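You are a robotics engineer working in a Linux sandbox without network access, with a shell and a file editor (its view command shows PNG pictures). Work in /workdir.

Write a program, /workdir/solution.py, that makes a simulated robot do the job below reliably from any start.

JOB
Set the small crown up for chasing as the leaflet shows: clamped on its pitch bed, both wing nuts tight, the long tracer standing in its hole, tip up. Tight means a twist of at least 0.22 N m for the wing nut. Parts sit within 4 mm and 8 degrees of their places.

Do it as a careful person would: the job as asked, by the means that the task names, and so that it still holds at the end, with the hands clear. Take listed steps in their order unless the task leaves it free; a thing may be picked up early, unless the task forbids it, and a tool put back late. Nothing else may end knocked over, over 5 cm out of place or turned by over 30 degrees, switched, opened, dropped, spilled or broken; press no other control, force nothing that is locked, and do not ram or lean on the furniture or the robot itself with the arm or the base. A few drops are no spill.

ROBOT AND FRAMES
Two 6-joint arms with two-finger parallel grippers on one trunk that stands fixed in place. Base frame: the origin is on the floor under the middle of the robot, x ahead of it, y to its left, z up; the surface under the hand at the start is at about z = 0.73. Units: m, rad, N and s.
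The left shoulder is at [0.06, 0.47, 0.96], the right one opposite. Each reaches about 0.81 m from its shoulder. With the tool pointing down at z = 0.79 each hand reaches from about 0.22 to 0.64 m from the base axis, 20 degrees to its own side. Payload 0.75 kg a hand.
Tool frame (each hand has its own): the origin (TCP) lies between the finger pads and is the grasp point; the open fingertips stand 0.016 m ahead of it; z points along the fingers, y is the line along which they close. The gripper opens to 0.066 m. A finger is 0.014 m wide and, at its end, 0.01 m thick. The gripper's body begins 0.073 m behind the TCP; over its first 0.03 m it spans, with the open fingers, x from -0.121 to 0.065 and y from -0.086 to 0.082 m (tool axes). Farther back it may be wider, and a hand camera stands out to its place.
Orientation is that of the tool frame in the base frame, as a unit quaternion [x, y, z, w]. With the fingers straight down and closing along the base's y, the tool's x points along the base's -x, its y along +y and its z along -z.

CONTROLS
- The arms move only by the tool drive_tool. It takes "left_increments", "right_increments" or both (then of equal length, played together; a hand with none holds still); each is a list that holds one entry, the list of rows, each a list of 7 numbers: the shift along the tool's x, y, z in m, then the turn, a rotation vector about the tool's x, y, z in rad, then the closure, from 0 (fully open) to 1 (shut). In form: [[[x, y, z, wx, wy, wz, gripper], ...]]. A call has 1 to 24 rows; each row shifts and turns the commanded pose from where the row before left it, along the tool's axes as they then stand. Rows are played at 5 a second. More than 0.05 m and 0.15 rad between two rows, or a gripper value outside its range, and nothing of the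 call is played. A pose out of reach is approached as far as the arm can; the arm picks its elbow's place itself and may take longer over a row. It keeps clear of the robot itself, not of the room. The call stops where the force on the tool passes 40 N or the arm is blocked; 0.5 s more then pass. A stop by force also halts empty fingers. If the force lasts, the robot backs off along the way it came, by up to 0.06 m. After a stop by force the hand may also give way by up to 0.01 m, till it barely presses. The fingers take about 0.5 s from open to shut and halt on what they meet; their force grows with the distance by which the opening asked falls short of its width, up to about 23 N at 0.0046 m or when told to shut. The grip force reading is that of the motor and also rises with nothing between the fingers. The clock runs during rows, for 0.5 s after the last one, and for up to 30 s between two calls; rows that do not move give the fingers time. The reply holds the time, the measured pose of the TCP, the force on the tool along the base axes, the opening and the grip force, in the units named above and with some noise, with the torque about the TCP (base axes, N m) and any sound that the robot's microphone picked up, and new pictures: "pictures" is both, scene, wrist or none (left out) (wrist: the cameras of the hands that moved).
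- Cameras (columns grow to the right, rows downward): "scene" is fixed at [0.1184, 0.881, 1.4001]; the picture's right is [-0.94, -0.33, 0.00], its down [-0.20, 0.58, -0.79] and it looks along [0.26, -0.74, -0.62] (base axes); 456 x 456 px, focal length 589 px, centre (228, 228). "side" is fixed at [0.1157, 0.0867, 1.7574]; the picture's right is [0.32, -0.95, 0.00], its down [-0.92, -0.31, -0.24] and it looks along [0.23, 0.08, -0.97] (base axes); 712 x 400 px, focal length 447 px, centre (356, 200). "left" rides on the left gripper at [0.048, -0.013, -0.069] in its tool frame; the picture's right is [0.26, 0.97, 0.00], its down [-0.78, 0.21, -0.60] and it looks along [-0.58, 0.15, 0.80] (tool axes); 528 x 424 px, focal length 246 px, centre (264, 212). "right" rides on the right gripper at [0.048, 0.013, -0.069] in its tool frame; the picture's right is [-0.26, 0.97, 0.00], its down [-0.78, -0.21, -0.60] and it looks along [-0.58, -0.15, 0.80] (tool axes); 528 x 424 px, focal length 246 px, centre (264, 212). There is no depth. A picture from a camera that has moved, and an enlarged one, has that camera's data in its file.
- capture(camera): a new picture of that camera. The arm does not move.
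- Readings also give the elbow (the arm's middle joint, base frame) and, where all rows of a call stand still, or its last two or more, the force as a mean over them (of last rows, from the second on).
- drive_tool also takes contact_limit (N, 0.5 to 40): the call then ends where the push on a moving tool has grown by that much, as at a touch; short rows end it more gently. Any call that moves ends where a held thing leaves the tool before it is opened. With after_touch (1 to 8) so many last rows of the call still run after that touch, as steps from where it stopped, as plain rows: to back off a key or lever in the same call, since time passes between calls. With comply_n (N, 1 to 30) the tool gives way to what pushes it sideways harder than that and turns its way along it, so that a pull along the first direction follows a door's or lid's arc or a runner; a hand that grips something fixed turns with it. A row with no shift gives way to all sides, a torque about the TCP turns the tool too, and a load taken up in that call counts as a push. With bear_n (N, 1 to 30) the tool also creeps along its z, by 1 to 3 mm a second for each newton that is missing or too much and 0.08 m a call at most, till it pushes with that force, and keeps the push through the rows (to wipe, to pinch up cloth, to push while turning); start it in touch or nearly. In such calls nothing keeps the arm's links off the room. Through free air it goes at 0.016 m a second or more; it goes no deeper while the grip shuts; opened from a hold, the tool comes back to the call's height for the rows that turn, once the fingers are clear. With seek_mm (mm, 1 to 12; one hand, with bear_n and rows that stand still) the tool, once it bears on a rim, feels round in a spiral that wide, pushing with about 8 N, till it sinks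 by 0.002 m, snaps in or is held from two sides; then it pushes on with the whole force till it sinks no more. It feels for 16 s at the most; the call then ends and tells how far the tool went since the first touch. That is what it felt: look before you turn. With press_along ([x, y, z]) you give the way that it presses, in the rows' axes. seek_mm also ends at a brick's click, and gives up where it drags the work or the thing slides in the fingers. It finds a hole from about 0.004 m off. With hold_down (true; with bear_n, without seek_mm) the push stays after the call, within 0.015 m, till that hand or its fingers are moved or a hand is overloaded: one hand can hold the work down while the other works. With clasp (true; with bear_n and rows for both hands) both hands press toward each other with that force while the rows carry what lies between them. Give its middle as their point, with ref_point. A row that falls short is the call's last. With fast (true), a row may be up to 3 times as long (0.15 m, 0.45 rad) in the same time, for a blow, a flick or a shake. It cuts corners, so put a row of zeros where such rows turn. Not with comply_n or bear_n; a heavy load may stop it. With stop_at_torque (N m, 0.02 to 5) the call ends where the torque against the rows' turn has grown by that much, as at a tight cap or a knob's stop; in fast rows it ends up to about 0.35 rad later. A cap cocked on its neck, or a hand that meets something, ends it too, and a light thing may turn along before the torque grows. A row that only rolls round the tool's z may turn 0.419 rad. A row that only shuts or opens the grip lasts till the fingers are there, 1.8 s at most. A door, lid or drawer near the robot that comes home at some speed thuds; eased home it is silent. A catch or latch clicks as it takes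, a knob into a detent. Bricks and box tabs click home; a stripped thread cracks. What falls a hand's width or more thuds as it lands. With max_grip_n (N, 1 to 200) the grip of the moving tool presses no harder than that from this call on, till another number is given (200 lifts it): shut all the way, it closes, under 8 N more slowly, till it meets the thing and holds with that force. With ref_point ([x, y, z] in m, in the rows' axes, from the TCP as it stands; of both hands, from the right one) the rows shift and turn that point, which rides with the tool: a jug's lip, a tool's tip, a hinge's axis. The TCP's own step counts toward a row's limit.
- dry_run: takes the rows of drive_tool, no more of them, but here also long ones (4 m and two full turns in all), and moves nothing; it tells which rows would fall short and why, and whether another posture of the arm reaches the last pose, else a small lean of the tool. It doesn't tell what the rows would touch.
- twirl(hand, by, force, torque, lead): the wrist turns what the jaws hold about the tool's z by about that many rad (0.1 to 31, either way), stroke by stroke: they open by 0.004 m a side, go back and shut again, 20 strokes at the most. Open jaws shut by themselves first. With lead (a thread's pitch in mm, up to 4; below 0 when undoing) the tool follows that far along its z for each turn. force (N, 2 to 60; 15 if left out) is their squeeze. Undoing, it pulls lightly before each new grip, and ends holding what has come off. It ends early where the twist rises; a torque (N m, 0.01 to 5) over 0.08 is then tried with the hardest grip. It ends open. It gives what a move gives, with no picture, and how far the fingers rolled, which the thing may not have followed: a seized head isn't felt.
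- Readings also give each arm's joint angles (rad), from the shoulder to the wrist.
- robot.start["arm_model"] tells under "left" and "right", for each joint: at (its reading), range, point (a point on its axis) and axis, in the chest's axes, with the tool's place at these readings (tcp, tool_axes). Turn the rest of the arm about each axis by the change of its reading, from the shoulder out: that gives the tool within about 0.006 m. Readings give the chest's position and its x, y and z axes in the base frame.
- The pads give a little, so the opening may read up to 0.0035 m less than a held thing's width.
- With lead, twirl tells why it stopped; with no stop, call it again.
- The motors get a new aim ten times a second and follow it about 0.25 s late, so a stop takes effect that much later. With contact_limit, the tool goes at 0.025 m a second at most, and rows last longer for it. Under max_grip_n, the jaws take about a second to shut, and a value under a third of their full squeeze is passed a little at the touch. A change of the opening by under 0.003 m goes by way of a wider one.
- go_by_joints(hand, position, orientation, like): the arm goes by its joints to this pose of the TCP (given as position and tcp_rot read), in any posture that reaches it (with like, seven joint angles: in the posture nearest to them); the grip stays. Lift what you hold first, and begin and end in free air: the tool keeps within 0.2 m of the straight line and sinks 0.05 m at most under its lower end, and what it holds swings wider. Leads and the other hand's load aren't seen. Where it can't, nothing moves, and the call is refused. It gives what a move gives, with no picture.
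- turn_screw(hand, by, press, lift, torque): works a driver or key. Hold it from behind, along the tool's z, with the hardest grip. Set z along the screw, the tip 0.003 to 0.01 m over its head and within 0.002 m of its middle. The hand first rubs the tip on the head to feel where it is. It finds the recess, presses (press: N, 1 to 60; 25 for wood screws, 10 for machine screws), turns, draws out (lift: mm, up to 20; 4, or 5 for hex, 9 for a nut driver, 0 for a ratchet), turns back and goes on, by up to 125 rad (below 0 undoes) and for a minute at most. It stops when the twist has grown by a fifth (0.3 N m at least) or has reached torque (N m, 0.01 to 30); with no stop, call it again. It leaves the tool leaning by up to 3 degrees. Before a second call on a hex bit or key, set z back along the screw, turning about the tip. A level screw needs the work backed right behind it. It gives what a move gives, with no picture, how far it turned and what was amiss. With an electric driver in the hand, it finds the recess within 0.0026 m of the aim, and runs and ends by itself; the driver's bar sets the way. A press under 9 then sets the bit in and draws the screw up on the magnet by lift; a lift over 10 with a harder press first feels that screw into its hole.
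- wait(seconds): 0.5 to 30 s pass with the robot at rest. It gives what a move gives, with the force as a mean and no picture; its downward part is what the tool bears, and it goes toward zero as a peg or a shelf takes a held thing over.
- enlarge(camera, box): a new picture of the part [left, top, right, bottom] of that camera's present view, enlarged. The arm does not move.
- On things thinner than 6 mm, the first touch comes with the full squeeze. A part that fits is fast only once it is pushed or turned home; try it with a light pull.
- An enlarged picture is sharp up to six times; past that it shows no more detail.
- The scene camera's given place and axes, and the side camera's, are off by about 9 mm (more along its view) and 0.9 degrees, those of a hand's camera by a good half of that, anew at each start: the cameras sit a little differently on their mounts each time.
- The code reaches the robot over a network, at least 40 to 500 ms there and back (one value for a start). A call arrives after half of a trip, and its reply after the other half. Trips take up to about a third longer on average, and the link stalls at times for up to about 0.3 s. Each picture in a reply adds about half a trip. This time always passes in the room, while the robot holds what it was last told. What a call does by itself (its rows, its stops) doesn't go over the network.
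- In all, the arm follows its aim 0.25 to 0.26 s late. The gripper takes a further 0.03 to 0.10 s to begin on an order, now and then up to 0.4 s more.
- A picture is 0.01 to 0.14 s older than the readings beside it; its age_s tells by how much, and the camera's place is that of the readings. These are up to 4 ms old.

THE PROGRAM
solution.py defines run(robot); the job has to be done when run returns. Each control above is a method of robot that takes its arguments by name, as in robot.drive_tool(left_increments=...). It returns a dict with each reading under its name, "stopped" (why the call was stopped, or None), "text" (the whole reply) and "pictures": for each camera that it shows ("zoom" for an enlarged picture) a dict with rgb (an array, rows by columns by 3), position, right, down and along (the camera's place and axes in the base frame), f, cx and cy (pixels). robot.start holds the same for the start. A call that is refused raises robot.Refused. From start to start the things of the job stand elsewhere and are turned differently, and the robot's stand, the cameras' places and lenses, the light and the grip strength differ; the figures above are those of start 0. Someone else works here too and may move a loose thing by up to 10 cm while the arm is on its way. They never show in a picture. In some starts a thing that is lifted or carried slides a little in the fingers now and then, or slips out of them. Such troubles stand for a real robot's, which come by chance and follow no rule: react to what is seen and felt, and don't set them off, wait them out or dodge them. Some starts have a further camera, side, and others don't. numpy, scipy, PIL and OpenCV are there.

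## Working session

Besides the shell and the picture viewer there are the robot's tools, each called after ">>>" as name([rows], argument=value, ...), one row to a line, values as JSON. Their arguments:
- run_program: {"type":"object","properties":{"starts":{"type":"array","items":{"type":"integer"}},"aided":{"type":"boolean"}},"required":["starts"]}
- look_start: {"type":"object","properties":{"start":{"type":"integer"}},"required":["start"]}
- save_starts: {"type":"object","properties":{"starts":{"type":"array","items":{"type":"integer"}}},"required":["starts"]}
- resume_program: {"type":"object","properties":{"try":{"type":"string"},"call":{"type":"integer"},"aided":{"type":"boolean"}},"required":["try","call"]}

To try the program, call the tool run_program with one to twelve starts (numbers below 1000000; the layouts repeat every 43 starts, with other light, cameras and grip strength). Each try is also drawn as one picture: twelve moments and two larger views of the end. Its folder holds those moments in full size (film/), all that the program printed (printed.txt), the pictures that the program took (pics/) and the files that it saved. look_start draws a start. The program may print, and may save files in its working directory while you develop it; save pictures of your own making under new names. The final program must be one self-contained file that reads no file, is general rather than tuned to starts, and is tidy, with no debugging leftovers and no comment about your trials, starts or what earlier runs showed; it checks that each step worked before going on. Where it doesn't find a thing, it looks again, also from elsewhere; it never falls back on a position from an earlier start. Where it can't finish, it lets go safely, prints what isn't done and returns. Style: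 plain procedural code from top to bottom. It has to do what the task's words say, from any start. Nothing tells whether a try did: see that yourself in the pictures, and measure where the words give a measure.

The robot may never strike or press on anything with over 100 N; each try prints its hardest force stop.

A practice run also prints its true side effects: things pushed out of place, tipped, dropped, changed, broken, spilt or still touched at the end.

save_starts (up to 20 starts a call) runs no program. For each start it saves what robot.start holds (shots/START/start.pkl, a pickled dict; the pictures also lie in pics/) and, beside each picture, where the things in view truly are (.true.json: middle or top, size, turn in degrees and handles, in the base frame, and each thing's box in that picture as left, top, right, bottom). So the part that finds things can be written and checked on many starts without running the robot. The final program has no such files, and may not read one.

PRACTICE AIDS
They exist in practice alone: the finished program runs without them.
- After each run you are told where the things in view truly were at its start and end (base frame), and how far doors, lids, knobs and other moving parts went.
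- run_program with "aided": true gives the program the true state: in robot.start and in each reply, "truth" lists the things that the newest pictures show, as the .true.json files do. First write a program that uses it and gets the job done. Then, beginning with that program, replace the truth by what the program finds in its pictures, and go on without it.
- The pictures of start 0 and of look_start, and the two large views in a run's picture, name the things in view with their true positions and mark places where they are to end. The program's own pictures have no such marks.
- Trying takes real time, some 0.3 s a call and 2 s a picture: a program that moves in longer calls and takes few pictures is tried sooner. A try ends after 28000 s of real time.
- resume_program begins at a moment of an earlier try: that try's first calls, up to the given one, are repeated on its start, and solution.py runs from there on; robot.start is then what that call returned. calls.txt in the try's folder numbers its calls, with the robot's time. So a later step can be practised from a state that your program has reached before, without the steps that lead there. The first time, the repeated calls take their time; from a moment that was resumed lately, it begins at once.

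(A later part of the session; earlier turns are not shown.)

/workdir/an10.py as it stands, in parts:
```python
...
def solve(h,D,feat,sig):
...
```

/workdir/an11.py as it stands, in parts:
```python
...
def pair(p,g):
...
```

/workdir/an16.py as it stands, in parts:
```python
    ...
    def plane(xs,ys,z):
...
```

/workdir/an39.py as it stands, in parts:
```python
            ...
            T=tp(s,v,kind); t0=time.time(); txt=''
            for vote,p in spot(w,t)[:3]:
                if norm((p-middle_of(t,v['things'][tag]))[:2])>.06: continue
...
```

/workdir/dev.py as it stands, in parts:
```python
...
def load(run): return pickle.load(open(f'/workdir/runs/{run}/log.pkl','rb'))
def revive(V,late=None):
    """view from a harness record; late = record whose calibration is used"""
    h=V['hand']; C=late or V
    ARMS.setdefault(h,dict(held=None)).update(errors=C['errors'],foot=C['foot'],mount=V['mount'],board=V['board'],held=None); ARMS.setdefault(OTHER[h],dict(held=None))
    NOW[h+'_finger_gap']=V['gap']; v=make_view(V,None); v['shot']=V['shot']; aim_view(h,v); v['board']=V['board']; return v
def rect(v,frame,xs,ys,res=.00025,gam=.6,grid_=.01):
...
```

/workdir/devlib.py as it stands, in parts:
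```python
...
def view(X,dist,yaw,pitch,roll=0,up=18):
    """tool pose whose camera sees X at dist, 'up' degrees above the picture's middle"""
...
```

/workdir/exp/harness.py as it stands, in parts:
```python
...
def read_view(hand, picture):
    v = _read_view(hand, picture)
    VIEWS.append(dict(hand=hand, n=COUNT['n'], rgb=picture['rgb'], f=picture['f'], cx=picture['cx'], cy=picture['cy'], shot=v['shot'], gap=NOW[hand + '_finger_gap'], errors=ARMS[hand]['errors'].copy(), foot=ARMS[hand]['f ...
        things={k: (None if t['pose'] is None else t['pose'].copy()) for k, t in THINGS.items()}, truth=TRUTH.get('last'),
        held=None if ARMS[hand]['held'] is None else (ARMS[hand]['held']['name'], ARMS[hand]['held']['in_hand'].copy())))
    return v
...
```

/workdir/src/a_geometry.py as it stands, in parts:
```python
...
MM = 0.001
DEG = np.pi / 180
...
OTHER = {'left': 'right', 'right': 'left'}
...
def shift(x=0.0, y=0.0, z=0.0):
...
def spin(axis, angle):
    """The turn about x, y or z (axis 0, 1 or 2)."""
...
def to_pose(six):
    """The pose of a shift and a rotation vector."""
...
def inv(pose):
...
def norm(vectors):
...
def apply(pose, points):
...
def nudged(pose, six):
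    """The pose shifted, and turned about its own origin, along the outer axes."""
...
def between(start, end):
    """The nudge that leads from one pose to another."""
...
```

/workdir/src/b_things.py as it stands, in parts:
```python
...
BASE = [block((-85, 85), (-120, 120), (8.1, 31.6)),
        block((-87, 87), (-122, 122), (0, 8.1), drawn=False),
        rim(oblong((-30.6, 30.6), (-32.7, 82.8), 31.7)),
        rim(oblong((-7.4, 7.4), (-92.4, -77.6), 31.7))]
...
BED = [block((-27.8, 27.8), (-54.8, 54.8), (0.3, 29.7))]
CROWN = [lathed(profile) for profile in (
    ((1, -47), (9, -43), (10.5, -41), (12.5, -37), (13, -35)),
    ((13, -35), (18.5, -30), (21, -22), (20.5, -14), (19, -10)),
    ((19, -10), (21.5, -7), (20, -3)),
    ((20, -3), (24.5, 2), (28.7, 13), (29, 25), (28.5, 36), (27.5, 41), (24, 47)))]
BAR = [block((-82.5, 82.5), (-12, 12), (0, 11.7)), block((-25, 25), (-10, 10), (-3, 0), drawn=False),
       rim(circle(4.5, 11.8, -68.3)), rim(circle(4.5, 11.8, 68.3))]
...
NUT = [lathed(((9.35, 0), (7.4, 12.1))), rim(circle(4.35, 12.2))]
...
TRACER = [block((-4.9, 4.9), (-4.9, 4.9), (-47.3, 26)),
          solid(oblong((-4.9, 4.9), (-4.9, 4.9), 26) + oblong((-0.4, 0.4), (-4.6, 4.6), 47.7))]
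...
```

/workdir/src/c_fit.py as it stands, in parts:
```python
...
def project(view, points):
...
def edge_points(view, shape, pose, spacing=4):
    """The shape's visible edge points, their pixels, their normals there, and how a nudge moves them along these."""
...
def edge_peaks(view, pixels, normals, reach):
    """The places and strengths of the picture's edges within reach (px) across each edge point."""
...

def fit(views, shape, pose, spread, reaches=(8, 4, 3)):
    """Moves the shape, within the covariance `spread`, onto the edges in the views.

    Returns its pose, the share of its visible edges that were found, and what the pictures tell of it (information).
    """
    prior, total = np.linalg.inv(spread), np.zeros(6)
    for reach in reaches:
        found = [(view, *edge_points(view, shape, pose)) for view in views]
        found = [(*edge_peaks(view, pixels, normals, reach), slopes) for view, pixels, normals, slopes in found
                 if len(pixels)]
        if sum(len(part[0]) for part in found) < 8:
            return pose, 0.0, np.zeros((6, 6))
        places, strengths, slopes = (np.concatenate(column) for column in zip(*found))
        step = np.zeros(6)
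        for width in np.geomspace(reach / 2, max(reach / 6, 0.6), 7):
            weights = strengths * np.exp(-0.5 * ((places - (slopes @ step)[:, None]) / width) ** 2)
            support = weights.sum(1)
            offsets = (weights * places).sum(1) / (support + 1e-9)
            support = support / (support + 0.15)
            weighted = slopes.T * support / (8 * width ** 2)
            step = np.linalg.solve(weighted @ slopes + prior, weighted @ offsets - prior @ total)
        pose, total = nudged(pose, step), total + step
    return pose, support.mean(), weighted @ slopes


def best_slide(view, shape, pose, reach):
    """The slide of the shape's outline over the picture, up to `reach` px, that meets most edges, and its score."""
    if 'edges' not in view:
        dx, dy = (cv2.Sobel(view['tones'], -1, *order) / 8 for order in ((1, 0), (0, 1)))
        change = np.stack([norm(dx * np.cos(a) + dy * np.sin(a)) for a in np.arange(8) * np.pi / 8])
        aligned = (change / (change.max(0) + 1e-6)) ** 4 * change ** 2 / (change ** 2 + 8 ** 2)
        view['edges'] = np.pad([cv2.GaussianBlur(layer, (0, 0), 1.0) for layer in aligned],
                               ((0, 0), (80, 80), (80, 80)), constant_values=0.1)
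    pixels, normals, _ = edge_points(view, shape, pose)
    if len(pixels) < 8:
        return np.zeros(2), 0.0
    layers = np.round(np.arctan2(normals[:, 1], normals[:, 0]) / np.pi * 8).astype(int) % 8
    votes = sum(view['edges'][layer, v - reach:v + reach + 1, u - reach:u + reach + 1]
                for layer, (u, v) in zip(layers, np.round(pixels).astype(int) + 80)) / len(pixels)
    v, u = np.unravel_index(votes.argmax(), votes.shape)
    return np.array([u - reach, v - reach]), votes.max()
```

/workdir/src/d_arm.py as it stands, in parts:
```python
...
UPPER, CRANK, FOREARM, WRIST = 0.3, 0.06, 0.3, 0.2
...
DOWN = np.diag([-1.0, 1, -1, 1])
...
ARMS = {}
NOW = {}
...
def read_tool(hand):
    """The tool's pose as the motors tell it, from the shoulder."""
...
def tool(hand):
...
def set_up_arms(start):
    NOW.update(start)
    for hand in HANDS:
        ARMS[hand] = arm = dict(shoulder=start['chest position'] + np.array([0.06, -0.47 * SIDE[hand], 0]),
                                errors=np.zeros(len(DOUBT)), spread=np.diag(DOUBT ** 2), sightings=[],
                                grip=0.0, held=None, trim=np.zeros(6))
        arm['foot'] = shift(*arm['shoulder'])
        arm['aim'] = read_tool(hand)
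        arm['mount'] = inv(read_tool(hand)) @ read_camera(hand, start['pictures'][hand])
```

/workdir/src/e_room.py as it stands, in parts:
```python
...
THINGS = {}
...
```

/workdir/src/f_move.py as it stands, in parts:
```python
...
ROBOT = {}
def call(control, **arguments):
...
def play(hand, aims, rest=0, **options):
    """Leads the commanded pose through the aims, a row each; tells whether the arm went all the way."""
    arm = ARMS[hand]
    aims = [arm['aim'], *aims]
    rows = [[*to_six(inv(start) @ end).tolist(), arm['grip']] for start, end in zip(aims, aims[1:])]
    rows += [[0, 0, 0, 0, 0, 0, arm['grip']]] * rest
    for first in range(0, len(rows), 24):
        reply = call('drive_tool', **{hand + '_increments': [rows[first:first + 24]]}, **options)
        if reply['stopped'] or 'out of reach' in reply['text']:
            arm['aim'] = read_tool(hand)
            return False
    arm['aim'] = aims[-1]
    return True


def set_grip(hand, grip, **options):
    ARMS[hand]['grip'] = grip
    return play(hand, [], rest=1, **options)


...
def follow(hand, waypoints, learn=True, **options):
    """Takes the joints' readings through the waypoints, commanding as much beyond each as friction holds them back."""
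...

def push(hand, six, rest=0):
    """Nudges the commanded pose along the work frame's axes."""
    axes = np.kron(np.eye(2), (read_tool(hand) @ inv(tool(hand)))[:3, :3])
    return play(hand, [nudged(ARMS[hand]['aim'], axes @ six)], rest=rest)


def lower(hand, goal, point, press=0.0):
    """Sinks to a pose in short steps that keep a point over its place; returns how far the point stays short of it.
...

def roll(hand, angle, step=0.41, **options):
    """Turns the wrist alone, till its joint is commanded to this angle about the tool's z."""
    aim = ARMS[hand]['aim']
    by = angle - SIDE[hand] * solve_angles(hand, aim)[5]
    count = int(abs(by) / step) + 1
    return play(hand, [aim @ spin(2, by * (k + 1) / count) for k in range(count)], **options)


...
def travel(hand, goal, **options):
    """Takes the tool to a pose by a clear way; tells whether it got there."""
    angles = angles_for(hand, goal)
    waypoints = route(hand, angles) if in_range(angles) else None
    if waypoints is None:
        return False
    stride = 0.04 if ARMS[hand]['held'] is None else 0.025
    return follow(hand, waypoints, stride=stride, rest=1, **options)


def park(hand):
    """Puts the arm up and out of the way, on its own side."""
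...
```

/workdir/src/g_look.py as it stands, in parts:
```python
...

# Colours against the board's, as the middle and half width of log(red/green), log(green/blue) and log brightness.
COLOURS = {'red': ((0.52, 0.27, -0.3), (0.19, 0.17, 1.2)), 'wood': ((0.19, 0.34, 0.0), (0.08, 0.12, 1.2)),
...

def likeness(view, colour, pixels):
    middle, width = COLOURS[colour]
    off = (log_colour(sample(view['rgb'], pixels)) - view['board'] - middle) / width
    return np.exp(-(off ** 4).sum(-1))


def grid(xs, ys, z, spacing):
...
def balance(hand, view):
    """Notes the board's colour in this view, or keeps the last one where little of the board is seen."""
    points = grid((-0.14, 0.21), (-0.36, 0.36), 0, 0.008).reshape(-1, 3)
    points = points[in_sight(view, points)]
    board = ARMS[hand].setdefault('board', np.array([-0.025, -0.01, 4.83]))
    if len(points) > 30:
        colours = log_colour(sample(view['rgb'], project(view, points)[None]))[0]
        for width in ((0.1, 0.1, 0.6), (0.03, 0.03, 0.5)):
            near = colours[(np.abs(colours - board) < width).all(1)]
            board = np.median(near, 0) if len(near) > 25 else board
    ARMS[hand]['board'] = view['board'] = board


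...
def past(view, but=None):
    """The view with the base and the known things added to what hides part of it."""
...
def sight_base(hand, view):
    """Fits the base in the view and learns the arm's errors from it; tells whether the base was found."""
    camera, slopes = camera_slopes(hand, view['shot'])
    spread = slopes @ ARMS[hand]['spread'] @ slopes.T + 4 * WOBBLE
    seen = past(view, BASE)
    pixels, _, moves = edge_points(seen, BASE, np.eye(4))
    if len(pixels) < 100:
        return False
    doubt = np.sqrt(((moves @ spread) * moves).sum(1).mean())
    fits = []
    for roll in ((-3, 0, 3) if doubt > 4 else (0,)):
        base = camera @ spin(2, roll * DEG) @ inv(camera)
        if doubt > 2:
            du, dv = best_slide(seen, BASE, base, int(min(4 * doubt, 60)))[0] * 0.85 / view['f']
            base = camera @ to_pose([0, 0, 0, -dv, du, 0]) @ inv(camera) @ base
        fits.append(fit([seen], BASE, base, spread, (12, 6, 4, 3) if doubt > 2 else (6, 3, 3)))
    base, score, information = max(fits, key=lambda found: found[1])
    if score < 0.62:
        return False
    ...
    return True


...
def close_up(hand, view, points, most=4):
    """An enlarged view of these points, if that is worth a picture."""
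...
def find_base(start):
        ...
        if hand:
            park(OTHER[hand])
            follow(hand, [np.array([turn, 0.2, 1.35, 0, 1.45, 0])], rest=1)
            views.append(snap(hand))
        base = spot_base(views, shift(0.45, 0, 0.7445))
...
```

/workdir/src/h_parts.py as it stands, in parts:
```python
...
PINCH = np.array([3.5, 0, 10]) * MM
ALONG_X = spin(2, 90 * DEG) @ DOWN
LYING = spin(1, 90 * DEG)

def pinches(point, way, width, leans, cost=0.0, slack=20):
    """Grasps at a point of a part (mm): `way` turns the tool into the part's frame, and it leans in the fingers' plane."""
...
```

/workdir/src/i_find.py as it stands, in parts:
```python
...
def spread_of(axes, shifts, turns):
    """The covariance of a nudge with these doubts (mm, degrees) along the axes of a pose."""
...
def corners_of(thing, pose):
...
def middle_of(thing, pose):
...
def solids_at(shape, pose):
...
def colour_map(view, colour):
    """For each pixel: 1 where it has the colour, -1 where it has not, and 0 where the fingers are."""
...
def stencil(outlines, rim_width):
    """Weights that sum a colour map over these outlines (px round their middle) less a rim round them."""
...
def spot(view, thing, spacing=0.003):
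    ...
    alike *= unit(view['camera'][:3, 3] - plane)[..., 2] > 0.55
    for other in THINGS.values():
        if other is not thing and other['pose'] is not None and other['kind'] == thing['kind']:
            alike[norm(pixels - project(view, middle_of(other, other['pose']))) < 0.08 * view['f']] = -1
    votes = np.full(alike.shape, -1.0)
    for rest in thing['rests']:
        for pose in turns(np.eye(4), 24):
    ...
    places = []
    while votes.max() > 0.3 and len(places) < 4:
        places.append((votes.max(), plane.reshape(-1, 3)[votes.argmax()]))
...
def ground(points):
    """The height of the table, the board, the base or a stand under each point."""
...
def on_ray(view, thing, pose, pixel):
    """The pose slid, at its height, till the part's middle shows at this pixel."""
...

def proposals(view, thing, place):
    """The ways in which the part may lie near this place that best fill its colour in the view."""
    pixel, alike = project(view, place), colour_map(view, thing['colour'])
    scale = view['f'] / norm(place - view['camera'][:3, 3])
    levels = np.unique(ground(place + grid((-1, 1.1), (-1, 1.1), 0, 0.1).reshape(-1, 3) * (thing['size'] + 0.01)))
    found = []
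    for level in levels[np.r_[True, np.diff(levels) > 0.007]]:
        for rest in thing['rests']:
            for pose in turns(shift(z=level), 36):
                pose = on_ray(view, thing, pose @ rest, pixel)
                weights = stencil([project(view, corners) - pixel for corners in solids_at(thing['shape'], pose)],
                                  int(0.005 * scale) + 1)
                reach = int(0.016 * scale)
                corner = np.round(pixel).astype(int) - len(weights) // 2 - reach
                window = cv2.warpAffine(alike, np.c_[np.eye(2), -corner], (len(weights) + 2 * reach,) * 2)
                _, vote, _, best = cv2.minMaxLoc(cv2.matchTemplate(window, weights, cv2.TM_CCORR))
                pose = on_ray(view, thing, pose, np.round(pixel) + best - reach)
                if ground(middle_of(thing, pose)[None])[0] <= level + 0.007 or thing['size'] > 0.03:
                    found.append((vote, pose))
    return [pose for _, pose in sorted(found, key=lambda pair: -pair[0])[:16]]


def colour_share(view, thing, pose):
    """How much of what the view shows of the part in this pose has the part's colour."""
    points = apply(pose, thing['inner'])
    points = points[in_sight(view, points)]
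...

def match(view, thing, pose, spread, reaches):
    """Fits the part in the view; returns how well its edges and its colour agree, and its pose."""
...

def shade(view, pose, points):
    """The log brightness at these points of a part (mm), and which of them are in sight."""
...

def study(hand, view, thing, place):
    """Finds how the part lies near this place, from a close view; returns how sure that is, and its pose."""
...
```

>>> run_program(starts=[42,2,23], aided=true)

```text
start 42: the program ran to its end; ended at 89 s after 88 calls; force stops 0; side effects: none; picture: runs/030_start42/film.png
truly, at the start (base frame, m): pitch bed middle [0.489, 0.282, 0.76], turned -31.0 degrees; small pitch-filled crown middle [0.377, 0.197, 0.78], turned 0.0 degrees; clamp bar middle [0.437, -0.238, 0.761], turned -90.0 degrees; long tracer middle [0.55, -0.333, 0.764], turned -90.0 degrees; wing nut middle [0.504, -0.415, 0.756], turned -112.0 degrees; wing nut middle [0.613, -0.181, 0.756], turned 146.0 degrees; chasing clamp middle [0.417, -0.048, 0.807], turned -90.0 degrees; grey work board middle [0.452, -0.048, 0.747], turned -90.0 degrees
truly, at the end (base frame, m): pitch bed middle [0.489, 0.282, 0.76], turned -31.0 degrees; small pitch-filled crown middle [0.377, 0.197, 0.78], turned 0.0 degrees; clamp bar middle [0.437, -0.238, 0.761], turned -90.0 degrees; long tracer middle [0.55, -0.333, 0.764], turned -90.0 degrees; wing nut middle [0.504, -0.415, 0.756], turned -112.0 degrees; wing nut middle [0.613, -0.181, 0.756], turned 146.0 degrees; chasing clamp middle [0.417, -0.048, 0.807], turned -90.0 degrees; grey work board middle [0.452, -0.048, 0.747], turned -90.0 degrees; blue name plate middle [0.417, 0.455, 0.766], turned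 -90.0 degrees; red name plate middle [0.465, 0.455, 0.766], turned -90.0 degrees; yellow name plate middle [0.513, 0.455, 0.766], turned -90.0 degrees; plate block middle [0.465, 0.455, 0.74], turned -90.0 degrees; leaflet middle [0.77, -0.046, 0.863], turned -93.0 degrees; blue checked cloth middle [0.504, 0.631, 0.747]; divider middle [0.665, 0.428, 0.768], turned -90.0 degrees; divider middle [0.665, 0.472, 0.768], turned -90.0 degrees
no travel 0
no travel 1
no travel 2
no travel 0
no travel 1
no travel 2
no travel 0
no travel 1
no travel 2
no travel 0
no travel 1
no travel 2
no travel 0
no travel 1
no travel 2
no travel 0
no travel 1
no travel 2
no travel 0
no travel 1
no travel 2
no travel 0
no travel 1
no travel 2

start 2: the program ran to its end; ended at 310 s after 262 calls; force stops 0; side effects: none; picture: runs/030_start2/film.png
truly, at the start (base frame, m): pitch bed middle [0.465, 0.329, 0.76], turned 17.0 degrees; small pitch-filled crown middle [0.327, 0.247, 0.78], turned 0.0 degrees; clamp bar middle [0.526, -0.065, 0.752], turned -16.0 degrees; long tracer middle [0.5, -0.283, 0.764], turned -90.0 degrees; wing nut middle [0.323, -0.293, 0.756], turned 126.0 degrees; wing nut middle [0.41, -0.28, 0.756], turned 30.0 degrees; chasing clamp middle [0.367, 0.002, 0.807], turned -90.0 degrees; grey work board middle [0.402, 0.002, 0.747], turned -90.0 degrees; blue name plate middle [0.367, 0.505, 0.766], turned -90.0 degrees; red name plate middle [0.415, 0.505, 0.766], turned -90.0 degrees; yellow name plate middle [0.463, 0.505, 0.766], turned -90.0 degrees; plate block middle [0.415, 0.505, 0.74], turned -90.0 degrees; leaflet middle [0.721, 0.016, 0.863], turned -90.0 degrees
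truly, at the end (base frame, m): pitch bed middle [0.465, 0.329, 0.76], turned 17.0 degrees; small pitch-filled crown middle [0.327, 0.247, 0.78], turned 0.0 degrees; clamp bar middle [0.526, -0.065, 0.752], turned -16.0 degrees; long tracer middle [0.5, -0.283, 0.764], turned -90.0 degrees; wing nut middle [0.323, -0.293, 0.756], turned 126.0 degrees; wing nut middle [0.41, -0.28, 0.756], turned 30.0 degrees; chasing clamp middle [0.367, 0.002, 0.807], turned -90.0 degrees; grey work board middle [0.402, 0.002, 0.747], turned -90.0 degrees; blue name plate middle [0.367, 0.505, 0.766], turned -90.0 degrees; red name plate middle [0.415, 0.505, 0.766], turned -90.0 degrees; yellow name plate middle [0.463, 0.505, 0.766], turned -90.0 degrees; plate block middle [0.415, 0.505, 0.74], turned -90.0 degrees; leaflet middle [0.721, 0.016, 0.863], turned -90.0 degrees; divider middle [0.615, 0.478, 0.768], turned -90.0 degrees; blue checked cloth middle [0.454, 0.681, 0.747]; divider middle [0.615, 0.522, 0.768], turned -90.0 degrees
no travel 2
no travel 2
no travel 2
no travel 2
no travel 2
no travel 2
no travel 2
no travel 2

start 23: the program ran to its end; ended at 293 s after 255 calls; force stops 0; side effects: none; picture: runs/030_start23/film.png
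truly, at the start (base frame, m): pitch bed middle [0.447, 0.125, 0.76], turned -38.0 degrees; small pitch-filled crown middle [0.327, 0.147, 0.78], turned 0.0 degrees; clamp bar middle [0.362, -0.449, 0.752], turned -97.0 degrees; long tracer middle [0.5, -0.383, 0.764], turned -90.0 degrees; wing nut middle [0.382, -0.245, 0.756], turned 176.0 degrees; wing nut middle [0.582, -0.383, 0.756], turned -101.0 degrees; chasing clamp middle [0.367, -0.098, 0.807], turned -90.0 degrees; grey work board middle [0.402, -0.098, 0.747], turned -90.0 degrees; blue name plate middle [0.367, 0.405, 0.766], turned -90.0 degrees; red name plate middle [0.415, 0.405, 0.766], turned -90.0 degrees; leaflet middle [0.717, -0.139, 0.863], turned -89.0 degrees
truly, at the end (base frame, m): pitch bed middle [0.447, 0.125, 0.76], turned -38.0 degrees; small pitch-filled crown middle [0.327, 0.147, 0.78], turned 0.0 degrees; clamp bar middle [0.362, -0.449, 0.752], turned -97.0 degrees; long tracer middle [0.5, -0.383, 0.764], turned -90.0 degrees; wing nut middle [0.382, -0.245, 0.756], turned 176.0 degrees; wing nut middle [0.582, -0.383, 0.756], turned -101.0 degrees; chasing clamp middle [0.367, -0.098, 0.807], turned -90.0 degrees; grey work board middle [0.402, -0.098, 0.747], turned -90.0 degrees; blue name plate middle [0.367, 0.405, 0.766], turned -90.0 degrees; red name plate middle [0.415, 0.405, 0.766], turned -90.0 degrees; yellow name plate middle [0.463, 0.405, 0.766], turned -90.0 degrees; plate block middle [0.415, 0.405, 0.74], turned -90.0 degrees; blue checked cloth middle [0.454, 0.581, 0.747]; leaflet middle [0.717, -0.139, 0.863], turned -89.0 degrees; divider middle [0.615, 0.422, 0.768], turned -90.0 degrees; divider middle [0.615, 0.378, 0.768], turned -90.0 degrees
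no travel 2
no travel 2
no travel 2
no travel 2
no travel 2
no travel 2
no travel 2
no travel 2
```

```bash
cd /workdir && python3 an41.py 030
```

```text
0 0 4 steps 7.5 lat rms 0.87 max 1.7 rot rms [2.6 2.7 1.5] start [0.5 1.  1.2 0.9] endz [-1.2  0.1 -0.6 -0.3]
0 1 4 steps 10.8 lat rms 1.00 max 2.0 rot rms [4.3 4.8 2.8] start [0.1 2.2 1.2 1.5] endz [ 0.5 -0.4 -0.6  0.2]
0 3 6 steps 8.5 lat rms 1.36 max 2.2 rot rms [3.9 4.3 3.4] start [0.7 0.5 1.  0.7 1.8 2.6] endz [-0.2 -0.2 -0.3  0.4 -1.  -2. ]
1 0 4 steps 8.8 lat rms 0.69 max 1.2 rot rms [5.3 6.8 1.7] start [2.1 1.6 0.5 0.5] endz [-1.8 -3.1  0.2  0.6]
1 1 4 steps 9.0 lat rms 0.62 max 1.0 rot rms [3.4 6.9 4.3] start [1.3 1.6 2.  1.6] endz [-2.  -0.7 -0.1 -0.1]
1 3 6 steps 8.5 lat rms 0.86 max 2.2 rot rms [7.9 3.8 3.2] start [0.7 1.1 0.8 1.  1.3 0.5] endz [ 0.6 -0.2  0.5 -0.3  0.5 -0.4]
2 0 4 steps 8.2 lat rms 0.87 max 1.2 rot rms [6.8 5.6 1.7] start [1.  1.3 1.2 1.2] endz [-0.4 -3.4  0.3 -0.2]
2 1 4 steps 8.8 lat rms 0.55 max 1.0 rot rms [3.1 4.6 3.2] start [1.3 1.2 1.9 1.2] endz [-2.2 -2.1 -1.2 -0.1]
2 3 6 steps 9.0 lat rms 0.78 max 1.6 rot rms [5.6 4.6 4. ] start [1.8 1.5 0.2 1.3 0.9 2.1] endz [ 0.  -0.9 -1.1 -0.2  0.1  0.2]
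3 0 4 steps 11.5 lat rms 0.92 max 2.0 rot rms [4.8 5.9 2.5] start [0.6 0.9 0.4 2.2] endz [ 0.   0.6  0.6 -0.1]
3 1 4 steps 12.8 lat rms 0.84 max 1.9 rot rms [5.5 8.  4.3] start [0.5 1.7 1.8 0.8] endz [ 0.1 -2.7 -0.9  0.1]
3 3 6 steps 12.5 lat rms 0.88 max 2.1 rot rms [7.2 4.2 2.7] start [0.6 0.3 1.9 0.1 2.2 2. ] endz [-0.4  0.7 -0.2 -1.5 -0.9  0.6]
```

```bash
cd /workdir && python3 - <<'EOF'
def sub(path, old, new):
    s=open(path).read(); assert s.count(old)==1,(path,old,s.count(old)); open(path,'w').write(s.replace(old,new))
def between_(path,a,b,new):
    s=open(path).read(); i=s.index(a); j=s.index(b,i) if b else len(s); open(path,'w').write(s[:i]+new+s[j:])
between_('src/c_fit.py','def fit(views','def best_slide','''def fit(view, shape, pose, spread, reaches):
    """Moves the shape, within the covariance `spread`, onto the edges in the view.

    Returns its pose, the share of its visible edges that were found (overall, and in the worst direction), and what
    the picture tells of the pose (information).
    """
    prior, total = np.linalg.inv(spread), np.zeros(6)
    for reach in reaches:
        pixels, normals, slopes = edge_points(view, shape, pose)
        if len(pixels) < 12:
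            return pose, (0.0, 0.0), np.zeros((6, 6))
        places, strengths = edge_peaks(view, pixels, normals, reach)
        step = np.zeros(6)
        for width in np.geomspace(reach / 2, max(reach / 6, 0.6), 7):
            weights = strengths * np.exp(-0.5 * ((places - (slopes @ step)[:, None]) / width) ** 2)
            support = weights.sum(1)
            offsets = (weights * places).sum(1) / (support + 1e-9)
            support = support / (support + 0.15)
            weighted = slopes.T * support / (8 * width ** 2)
            step = np.linalg.solve(weighted @ slopes + prior, weighted @ offsets - prior @ total)
        pose, total = nudged(pose, step), total + step
    shares = np.linalg.solve(normals.T @ normals + 0.5 * np.eye(2), normals.T * support @ normals)
    return pose, (support.mean(), np.linalg.eigvals(shares).real.min()), weighted @ slopes


''')
sub('src/g_look.py','fits.append(fit([seen], BASE','fits.append(fit(seen, BASE')
sub('src/g_look.py','''    base, score, information = max(fits, key=lambda found: found[1])
    if score < 0.62:''','''    base, (share, _), information = max(fits, key=lambda found: found[1])
    if share < 0.62:''')
between_('src/g_look.py','# Colours against','def likeness','''# Colours against the board's, as the middle and half width of redness, yellowness and log brightness.
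COLOURS = {'red': ((0.52, -0.25, -0.3), (0.19, 0.2, 1.2)), 'wood': ((0.205, 0.155, 0.15), (0.07, 0.075, 1.0)),
           'brass': ((0.25, 0.72, -0.3), (0.32, 0.47, 1.4)), 'silver': ((0.05, 0.08, 0.4), (0.07, 0.085, 0.8)),
           'pitch': ((0.05, 0.04, -0.75), (0.055, 0.075, 0.8)), 'steel': ((0.045, 0.095, -0.3), (0.07, 0.08, 0.9))}


def log_colour(rgb):
    red, green, blue = np.moveaxis(np.log(rgb + 8), -1, 0)
    return np.stack([red - green, 2 * green - red - blue, (red + green + blue) / 3], -1)


''')
sub('src/g_look.py','np.array([-0.025, -0.01, 4.83])','np.array([-0.025, 0.015, 4.83])')
sub('src/g_look.py','((0.1, 0.1, 0.6), (0.03, 0.03, 0.5))','((0.1, 0.12, 0.6), (0.03, 0.04, 0.5))')
between_('src/f_move.py','def push(','def roll(','''def lower(hand, goal, point, guided=0.0):
    """Sinks to a pose in short steps, the wrist keeping a point over its place but for the last, guided stretch.

    It ends there, or where the tool no longer follows; returns how far above its place the point stays.
    """
    lag = 0.0
    for _ in range(30):
        now = tool(hand)
        at = apply(now, point)
        miss = apply(goal, point) - at
        if miss[2] > -0.0008 or lag > 0.005:
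            break
        step = np.clip(-miss[2], 0.0015, 0.003)
        moves = np.cross(now[:3, :2].T, at - apply(now, (0, 0, -WRIST))).T
        swing = np.r_[0.85 * np.linalg.solve(moves[:2], miss[:2]), 0.6 * between(now, goal)[3:] @ now[:3, 2]]
        swing = np.clip(swing, -0.025, 0.025) * (-miss[2] > guided)
        aim = ARMS[hand]['aim'] @ shift(z=-WRIST) @ to_pose([0, 0, 0, *swing]) @ shift(z=WRIST)
        down = (read_tool(hand) @ inv(now))[:3, 2] * -max(step + moves[2] @ swing[:2], step / 2)
        if not play(hand, [shift(*down) @ aim]):
            break
        sunk = at[2] - apply(tool(hand), point)[2]
        lag = lag + step - sunk if sunk < 0.4 * step else 0.0
    return (apply(tool(hand), point) - apply(goal, point))[2]


''')
sub('src/f_move.py','''            arm['aim'] = read_tool(hand)
            return False
''','''            arm.update(aim=read_tool(hand), adrift=True)
            return False
''')
sub('src/f_move.py','''def set_grip(''','''def tie_aim(hand):
    """Makes the robot's commanded pose the same as the one noted here again, after a stop has left that in doubt."""
    arm = ARMS[hand]
    if arm['adrift']:
        try:
            call('go_by_joints', hand=hand, position=(arm['aim'][:3, 3] + arm['shoulder']).tolist(),
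                 orientation=Rotation.from_matrix(arm['aim'][:3, :3]).as_quat().tolist(),
                 like=NOW[hand + '_joint angles'])
            arm['adrift'] = False
        except ROBOT['robot'].Refused:
            pass


def set_grip(''')
sub('src/f_move.py','''    stride = 0.04 if ARMS''','''    tie_aim(hand)
    stride = 0.04 if ARMS''')
sub('src/d_arm.py','grip=0.0, held=None, trim=np.zeros(6))','grip=0.0, held=None, trim=np.zeros(6), adrift=True)')
sub('src/g_look.py','''            park(OTHER[hand])
            follow(''','''            park(OTHER[hand])
            tie_aim(hand)
            follow(''')
between_('src/h_parts.py','def pinches(',None,'''def pinches(point, way, width, leans, cost=0.0, slack=20, flips=(0, 180)):
    """Grasps at a point of a part (mm): `way` turns the tool into the part's frame; it leans in the fingers' plane."""
    frame = shift(*np.array(point) * MM) @ way
    return [dict(tool=frame @ spin(1, lean * DEG) @ spin(2, flip * DEG) @ shift(*-PINCH), width=width * MM, cost=cost,
                 gap=min(width + slack, 66) * MM) for lean in leans for flip in flips]


def turns(pose, count):
    return [pose @ spin(2, 2 * np.pi * k / count) for k in range(count)]


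# rests: how a part lies on a flat top; perches: how on its stands; footprint: the half sizes of what it stands on;
# sure: the score from which a fit counts as the part; mouth: how far over its place it meets what it is set into;
# foot: its point that goes in first; play: how far over its place it may be let go.
KINDS = {
    'bed': dict(shape=BED, colour='pitch', rests=[np.eye(4)], perches=[], footprint=(0.028, 0.055), sure=0.5,
                mouth=0.008, foot=(0, 0, 0), play=0.003,
                grasps=pinches((0, 0, 22), ALONG_X, 55.6, range(-50, 51, 10))
                + pinches((0, -8, 22), ALONG_X, 55.6, range(-20, 21, 10), 0.3)),
    'crown': dict(shape=CROWN, colour='silver', rests=[shift(z=0.0265) @ spin(1, 80 * DEG)],
                  perches=[shift(z=0.035) @ LYING], footprint=(0.05, 0.05), sure=0.33,
                  mouth=0.012, foot=(0, 0, 0), play=0.005,
                  grasps=pinches((0, 0, 14), LYING, 57.5, range(-40, 41, 10))),
    'bar': dict(shape=BAR, colour='wood', rests=[shift(z=0.003)], perches=[shift(z=0.012)], footprint=(0.03, 0.012),
                sure=0.55, mouth=0.021, foot=(0, 0, 0), play=0.004,
                grasps=pinches((-34, 0, 6.5), DOWN, 24, range(-40, 41, 10), flips=[0])
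                + pinches((34, 0, 6.5), DOWN, 24, range(-40, 41, 10), flips=[180])
                + pinches((0, 0, 6.5), DOWN, 24, range(-40, 41, 10), 1.5)),
    'nut': dict(shape=NUT, colour='brass', rests=[np.eye(4), shift(z=0.0092) @ spin(0, 99 * DEG)], perches=[],
                footprint=(0.012, 0.012), sure=0.48, mouth=0.002, foot=(0, 0, 0), play=0.0024,
                grasps=pinches((0, 0, 9.5), DOWN, 17.5, range(-30, 31, 10))
                + pinches((0, 0, 17.5), ALONG_X, 40.8, range(-40, 41, 10), 0.3)
                + pinches((0, 2.5, 17.5), ALONG_X, 40.8, range(30, 121, 10), 0.6, 9)
                + pinches((14, 0, 18), DOWN, 3.8, range(-30, 31, 15), 1.5, 10)
                + pinches((-14, 0, 18), DOWN, 3.8, range(-30, 31, 15), 1.5, 10)),
    'tracer': dict(shape=TRACER, colour='steel', rests=[shift(z=0.0049) @ LYING], perches=[shift(z=0.019) @ LYING],
                   footprint=(0.047, 0.005), sure=0.48, mouth=0.021, foot=(0, 0, -0.047), play=0.008,
                   grasps=pinches((0, 0, -2), LYING, 9.8, range(-20, 56, 5))
                   + pinches((-3.5, 0, 2), LYING, 9.8, range(-20, 56, 5), 0.4)),
}


def inner_points(shape, low, high):
    """About 300 points spread through the shape."""
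    points = np.random.default_rng(0).uniform(low, high, (4000, 3))
    depths = [(points @ part['faces'][:, :3].T + part['faces'][:, 3]).max(1) for part in shape
              if part['faces'] is not None]
    return points[np.min(depths, 0) < -0.0008][:300]


def new_thing(name, kind):
    shape = KINDS[kind]['shape']
    corners = np.vstack([part['corners'] for part in shape])
    low, high = corners.min(0), corners.max(0)
    THINGS[name] = dict(KINDS[kind], name=name, kind=kind, pose=None, last=None, seated=False, middle=(low + high) / 2,
                        size=norm(high - low) / 2, inner=inner_points(shape, low, high))
    return THINGS[name]
''')
between_('src/i_find.py','    for other in THINGS.values():','    votes = np.full','''    for other in THINGS.values():
        if other is not thing and other['pose'] is not None and other['kind'] == thing['kind']:
            middle = middle_of(other, other['pose'])
            alike[norm(pixels - project(view, middle)) < 0.022 * view['f'] / norm(middle - view['camera'][:3, 3])] = -1
''')
sub('src/i_find.py','while votes.max() > 0.3 and','while votes.max() > 0.15 and')
between_('src/i_find.py','def proposals(','def colour_share','''def proposals(view, thing, place):
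    """The ways in which the part may lie near this place that best fill its colour in the view."""
    pixel, alike = project(view, place), colour_map(view, thing['colour'])
    scale = view['f'] / norm(place - view['camera'][:3, 3])
    reach = int(0.016 * scale)
    levels = np.unique(ground(place + grid((-1, 1.1), (-1, 1.1), 0, 0.1).reshape(-1, 3) * (thing['size'] + 0.02)))
    ways = [(level, shift(z=level) @ rest) for level in levels for rest in thing['rests']]
    ways += [(None, perch) for perch in thing['perches'] if ((levels > 0.005) & (levels < 0.025)).any()]
    found = []
    for level, rest in ways:
        for turn in turns(np.eye(4), 36):
            pose = on_ray(view, thing, turn @ rest, pixel)
            weights = stencil([project(view, corners) - pixel for corners in solids_at(thing['shape'], pose)],
                              int(0.005 * scale) + 1)
            corner = np.round(pixel) - len(weights) // 2 - reach
            window = cv2.warpAffine(alike, np.c_[np.eye(2), -corner], (len(weights) + 2 * reach,) * 2)
            _, vote, _, best = cv2.minMaxLoc(cv2.matchTemplate(window, weights, cv2.TM_CCORR))
            pose = on_ray(view, thing, pose, np.round(pixel) + best - reach)
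            under = ground(apply(pose, thing['inner']))
            if level is None or ((under > level).mean() < 0.1 and (under == level).mean() > 0.3):
                found.append((vote, pose))
    return [pose for _, pose in sorted(found, key=lambda pair: -pair[0])[:16]]


''')
between_('src/i_find.py','def match(','def shade','''def match(view, thing, poses, spread, reaches):
    """Fits the part from each of these poses; returns how well its edges and colour agree and its pose, best first."""
    seen, found = past(view, thing), []
    for pose in poses:
        pose, shares, _ = fit(seen, thing['shape'], pose, spread, reaches)
        found.append((np.mean(shares) * min(1, 0.2 + 2 * colour_share(seen, thing, pose)), pose))
    return sorted(found, key=lambda pair: -pair[0])


''')
between_('src/i_find.py','def study(',None,'''LEVEL = spread_of(np.eye(4), (6, 6, 0.8), (0.8, 0.8, 8))
LEANING = spread_of(np.eye(4), (6, 6, 5), (7, 7, 8))


def refit(view, thing, poses):
    """The best fit near these poses, and its score: as the part is supposed to lie, or leaning if that is clearly so."""
    level = match(view, thing, poses, LEVEL, (12, 6, 4, 3))
    leaning = level[:3]
    for reaches in ((12, 8, 6), (8, 4, 3)):
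        leaning = match(view, thing, [pose for _, pose in leaning], LEANING, reaches)
    return leaning[0] if leaning[0][0] > level[0][0] + 0.05 else level[0]


def rough_fits(view, thing, place):
    return match(view, thing, proposals(view, thing, place), LEVEL, (8, 4, 3))


def study(hand, view, thing, place):
    """Finds how the part lies near this place, from a close view; returns the score of the fit, and its pose."""
    fits = rough_fits(view, thing, place)
    if not fits or fits[0][0] < 0.6 * thing['sure']:
        return 0.0, None
    near = close_up(hand, view, corners_of(thing, fits[0][1]))
    return refit(near, thing, [pose for _, pose in fits[:6]])
''')
EOF
sed -i 's/def revive(V,late=None):/def revive(V,late=None,old=False):/' dev.py
python3 - <<'EOF'
s=open('/workdir/dev.py').read()
s=s.replace("v['board']=V['board']; return v","v['board']=V['board'].copy()\n    if not V.get('new'): v['board'][1]-=v['board'][0]\n    return v")
open('/workdir/dev.py','w').write(s)
s=open('/workdir/exp/harness.py').read()
s=s.replace("VIEWS.append(dict(hand=hand,","VIEWS.append(dict(new=1, hand=hand,")
open('/workdir/exp/harness.py','w').write(s)
EOF
sed -i 's/for vote,p in spot(w,t)\[:3\]:/for vote,p in spot(w,t)[:2]:/' an39.py
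export OMP_NUM_THREADS=1; (python3 an39.py nut,crown > o1.txt &  python3 an39.py bed,bar,tracer > o2.txt; wait); cat o1.txt o2.txt | sort -k2.1,2.4 -s
```

```text
0 bar  | v0.50 s0.76 c0.96 [ 0.7  0.8 -1.6] 13deg | v0.41 s0.42 c0.85 [-28.4  23.7  -3.4] 12deg 6.1s
14 bar  | v0.67 s0.81 c0.95 [-0.9 -1.  -1.9] 9deg | v0.46 s0.47 c0.90 [-41.6   1.3  -1.3] 8deg 4.6s
18 bar  | v0.56 s0.73 c0.96 [ 1.7 -0.4 -3. ] 4deg | v0.41 s0.52 c0.96 [-27.4 -20.9  -1.4] 3deg 5.8s
19 bar  | v0.51 s0.79 c0.96 [-2.5 -0.2 -4.2] 8deg | v0.41 s0.52 c0.98 [-16.6 -16.9  -4.6] 1deg 4.2s
25 bar  | v0.88 s0.83 c0.96 [ 0.2 -0.7 -0.5] 1deg | v0.57 s0.46 c0.88 [  1.  -30.9  -1.4] 0deg 6.6s
34 bar  | v0.79 s0.69 c0.97 [-0.8 -0.9 -4.2] 4deg | v0.52 s0.40 c0.98 [16.3 28.2 -3.5] 4deg 5.1s
36 bar  | v0.77 s0.74 c0.92 [-0.7 -0.1 -2.2] 5deg | v0.46 s0.37 c0.77 [30.2 -6.3 -5.8] 3deg 4.8s
37 bar  | v0.67 s0.43 c0.91 [-0.3 -7.8  3. ] 1deg | v0.53 s0.42 c0.91 [  1.8 -15.9  -4.7] 3deg 4.7s
1 bar  | v0.82 s0.79 c0.94 [-0.2  0.8 -0.6] 0deg | v0.47 s0.44 c0.89 [-24.3  24.7  -2.1] 1deg 4.0s
17 bar  | v0.75 s0.61 c0.86 [5.7 2.4 6.9] 11deg | v0.54 s0.50 c0.92 [-20.6   4.5  -3.7] 6deg 4.4s
20 bar  | v0.53 s0.79 c0.91 [ 1.4  0.4 -0. ] 1deg | v0.41 s0.38 c0.83 [36.3  2.4 -0.8] 0deg 2.6s
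33 bar  | v0.48 s0.82 c0.95 [ 2.   1.1 -0.1] 1deg | v0.39 s0.37 c0.75 [ 17.1 -33.8  -0.3] 0deg 3.7s
0 bed  | v0.38 s0.77 c0.83 [0.  0.6 0.4] 1deg sign 1.60 | v0.22 s0.36 c0.77 [ 16.5 -25.3   0. ] 1deg sign -0.42 3.2s
14 bed  | v0.42 s0.78 c0.57 [ 0.2 -0.4  0.8] 1deg sign 1.35 | v0.20 s0.37 c0.42 [-23.8 -24.6  -0.4] 89deg sign 2.57 3.3s
18 bed  | v0.40 s0.74 c0.85 [ 0.7  1.3 -1.3] 1deg sign 1.72 | v0.20 s0.37 c0.75 [  4.  -27.9  -0.9] 1deg sign 0.32 3.3s
19 bed  | v0.51 s0.31 c0.89 [12.6 13.9 -0.3] 0deg sign -0.50 | v0.25 s0.44 c0.82 [-19.3 -13.8   0.1] 0deg sign 0.59 1.9s
25 bed  | v0.54 s0.80 c0.93 [ 2.3 -0.7  2. ] 1deg sign 0.83 | v0.32 s0.29 c0.86 [28.7 13.9  1.6] 1deg sign -0.41 2.5s
34 bed  | v0.44 s0.75 c0.87 [-2.6  1.5 -2.4] 1deg sign 1.51 | v0.21 s0.33 c0.67 [-7.1 47.8 -4.2] 3deg sign -0.02 2.4s
36 bed  | v0.48 s0.67 c0.90 [-4.6  0.8 -0.1] 1deg sign 2.03 | 0.24 none 1.6s
37 bed  | v0.50 s0.28 c0.80 [ 9.3 10.5  0. ] 34deg sign -0.13 | 0.24 none 2.1s
1 bed  | v0.51 s0.79 c0.86 [ 0.4 -0.5  0.2] 1deg sign 1.61 | v0.24 s0.42 c0.64 [-15.6  45.6  -2.2] 4deg sign 2.20 2.4s
17 bed  | v0.44 s0.75 c0.84 [ 1.1 -0.3 -0.8] 1deg sign 1.47 | 0.23 none 1.8s
20 bed  | v0.51 s0.76 c0.86 [ 1.6  0.7 -0.8] 1deg sign 1.72 | 0.25 none 1.7s
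33 bed  | v0.55 s0.69 c0.93 [ 0.8 -0.2 -0.3] 1deg sign 1.50 | 0.24 none 2.4s
0 crown  | v0.64 s0.35 c0.85 [ 1.  -2.9 -4.5] 5deg 1.8s
14 crown  | v0.63 s0.54 c0.85 [0.8 1.3 0.3] 2deg 1.9s
18 crown  | v0.54 s0.50 c0.73 [0.9 0.8 0. ] 2deg 2.2s
19 crown  | v0.62 s0.48 c0.79 [-1.5  1.4 -0.2] 7deg 2.2s
25 crown  | v0.60 s0.52 c0.76 [1.9 0.5 0.6] 2deg 1.5s
34 crown  | v0.51 s0.43 c0.68 [-1.9  0.1  0.3] 2deg 1.8s
36 crown  | v0.68 s0.36 c0.87 [-3.4 -0.2 -0.7] 1deg 1.8s
37 crown  | v0.59 s0.51 c0.75 [ 0.1  0.3 -0.5] 2deg 1.6s
1 crown  | v0.55 s0.52 c0.76 [ 0.9  1.9 -0.8] 7deg 2.1s
17 crown  0.2s
20 crown  | v0.61 s0.46 c0.82 [ 1.4  1.2 -0.2] 0deg 1.7s
33 crown  | v0.65 s0.52 c0.81 [-1.   0.5 -0.3] 2deg 2.0s
0 nut1  | v0.28 s0.73 c0.75 [ 1.  -0.7  0.4] 0deg 1.4s
0 nut2  | v0.36 s0.72 c0.80 [ 2.3 -0.8  1.5] 0deg 1.3s
14 nut1  | v0.38 s0.72 c0.78 [-0.8  0.2  0.4] 0deg 1.7s
14 nut2  | v0.32 s0.70 c0.73 [-0.7  0.3  0.5] 0deg 2.0s
18 nut1  | v0.34 s0.73 c0.71 [-0.3 -0.5 -0. ] 0deg 1.7s
18 nut2  | v0.53 s0.62 c0.94 [-0.6 -0.8 -0.6] 8deg 1.3s
19 nut1  | v0.35 s0.76 c0.78 [-1.1 -1.5  0.7] 0deg 1.5s
19 nut2  | v0.51 s0.66 c0.94 [-3.3 -1.1 -0.3] 9deg 1.6s
25 nut1  | v0.19 s0.74 c0.62 [-0.3  0.5  0.5] 0deg 1.1s
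25 nut2  | v0.45 s0.70 c0.92 [-0.6 -0.2 -0.2] 5deg 1.3s
34 nut1  | v0.51 s0.58 c0.95 [-1.3 -0.9 -1.6] 8deg 1.6s
34 nut2  | v0.32 s0.74 c0.82 [-1.3 -1.   0.1] 0deg | 0.18 none 1.8s
36 nut1  | v0.39 s0.71 c0.79 [-1.8 -1.   0.5] 1deg 1.3s
36 nut2  | v0.25 s0.66 c0.66 [-0.6  0.3 -0.5] 0deg 1.3s
37 nut1  | v0.52 s0.01 c0.00 [-12.5  -9.7  -0.1] 2deg 1.3s
37 nut2  | v0.41 s0.73 c0.79 [-0.2  0.3  0.2] 1deg 1.8s
1 nut1  | v0.40 s0.73 c0.76 [0.3 0.5 0.5] 1deg 2.2s
1 nut2  | v0.61 s0.01 c0.00 [  2.1 -13.5  -0.3] 3deg 1.3s
17 nut1  | v0.35 s0.71 c0.79 [1.8 2.2 2.7] 0deg 1.5s
17 nut2  | v0.36 s0.73 c0.71 [ 3.5 -0.3  0.9] 0deg 1.8s
20 nut1  | v0.44 s0.63 c0.80 [0.7 0.2 1.4] 0deg 1.4s
20 nut2  | v0.46 s0.65 c0.79 [0.3 0.2 0.2] 1deg 1.5s
33 nut1  | v0.46 s0.67 c0.78 [2.5 1.  0.5] 1deg 1.7s
33 nut2  | v0.51 s0.73 c0.82 [3.3 1.7 2. ] 0deg 1.8s
0 tracer  | v0.66 s0.71 c0.93 [ 1.6 -1.  -0.1] 0deg sign 2.06 | v0.32 s0.24 c0.82 [31.3 -0.8  0.4] 0deg sign -0.04 2.9s
14 tracer  | v0.61 s0.73 c0.96 [-1.7 -1.7 -0.8] 0deg sign 2.20 1.5s
18 tracer  | v0.58 s0.66 c0.95 [-1.1 -0.7 -0.1] 0deg sign 2.30 | 0.23 none 2.5s
19 tracer  | v0.62 s0.74 c0.96 [-3.1 -1.9 -0.5] 0deg sign 2.33 | v0.24 s0.37 c0.90 [-39.5  -1.9  -0.1] 180deg sign 0.05 3.2s
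25 tracer  | v0.57 s0.71 c0.94 [-1.3 -0.8 -0.7] 0deg sign 2.52 | v0.22 s0.33 c0.85 [-39.3  -0.9   0. ] 180deg sign 0.04 2.8s
34 tracer  | v0.54 s0.70 c0.93 [-1.8 -1.3 -1.2] 0deg sign 2.23 | v0.27 s0.31 c0.92 [-40.7  -1.3   0.1] 180deg sign 0.05 2.8s
36 tracer  | v0.63 s0.71 c0.93 [-2.6 -1.2 -1. ] 0deg sign 2.15 | 0.20 none 2.6s
37 tracer  | v0.63 s0.70 c0.94 [-0.6  0.3 -0.4] 0deg sign 2.66 | v0.31 s0.43 c0.89 [18.3  0.1  0.4] 0deg sign 3.05 3.2s
1 tracer  | v0.58 s0.64 c0.95 [-1.4  0.3 -1.1] 0deg sign 2.05 | v0.27 s0.34 c0.91 [-39.4   0.3  -0.3] 180deg sign 0.12 3.0s
17 tracer  | v0.65 s0.70 c0.94 [ 4.7  4.3 -1.2] 3deg sign 2.66 | v0.30 s0.27 c0.87 [29.2  3.6  1. ] 1deg sign -0.56 3.0s
20 tracer  | v0.56 s0.78 c0.76 [-0.1 -0.2  0.3] 3deg sign 0.60 | v0.29 s0.34 c0.90 [40.3 -0.4  0.1] 0deg sign -0.34 2.5s
33 tracer  | v0.60 s0.70 c0.96 [ 3.7  0.4 -2.7] 2deg sign 2.24 | v0.22 s0.32 c0.81 [-35.8   1.3   0.2] 180deg sign 0.06 2.6s
```

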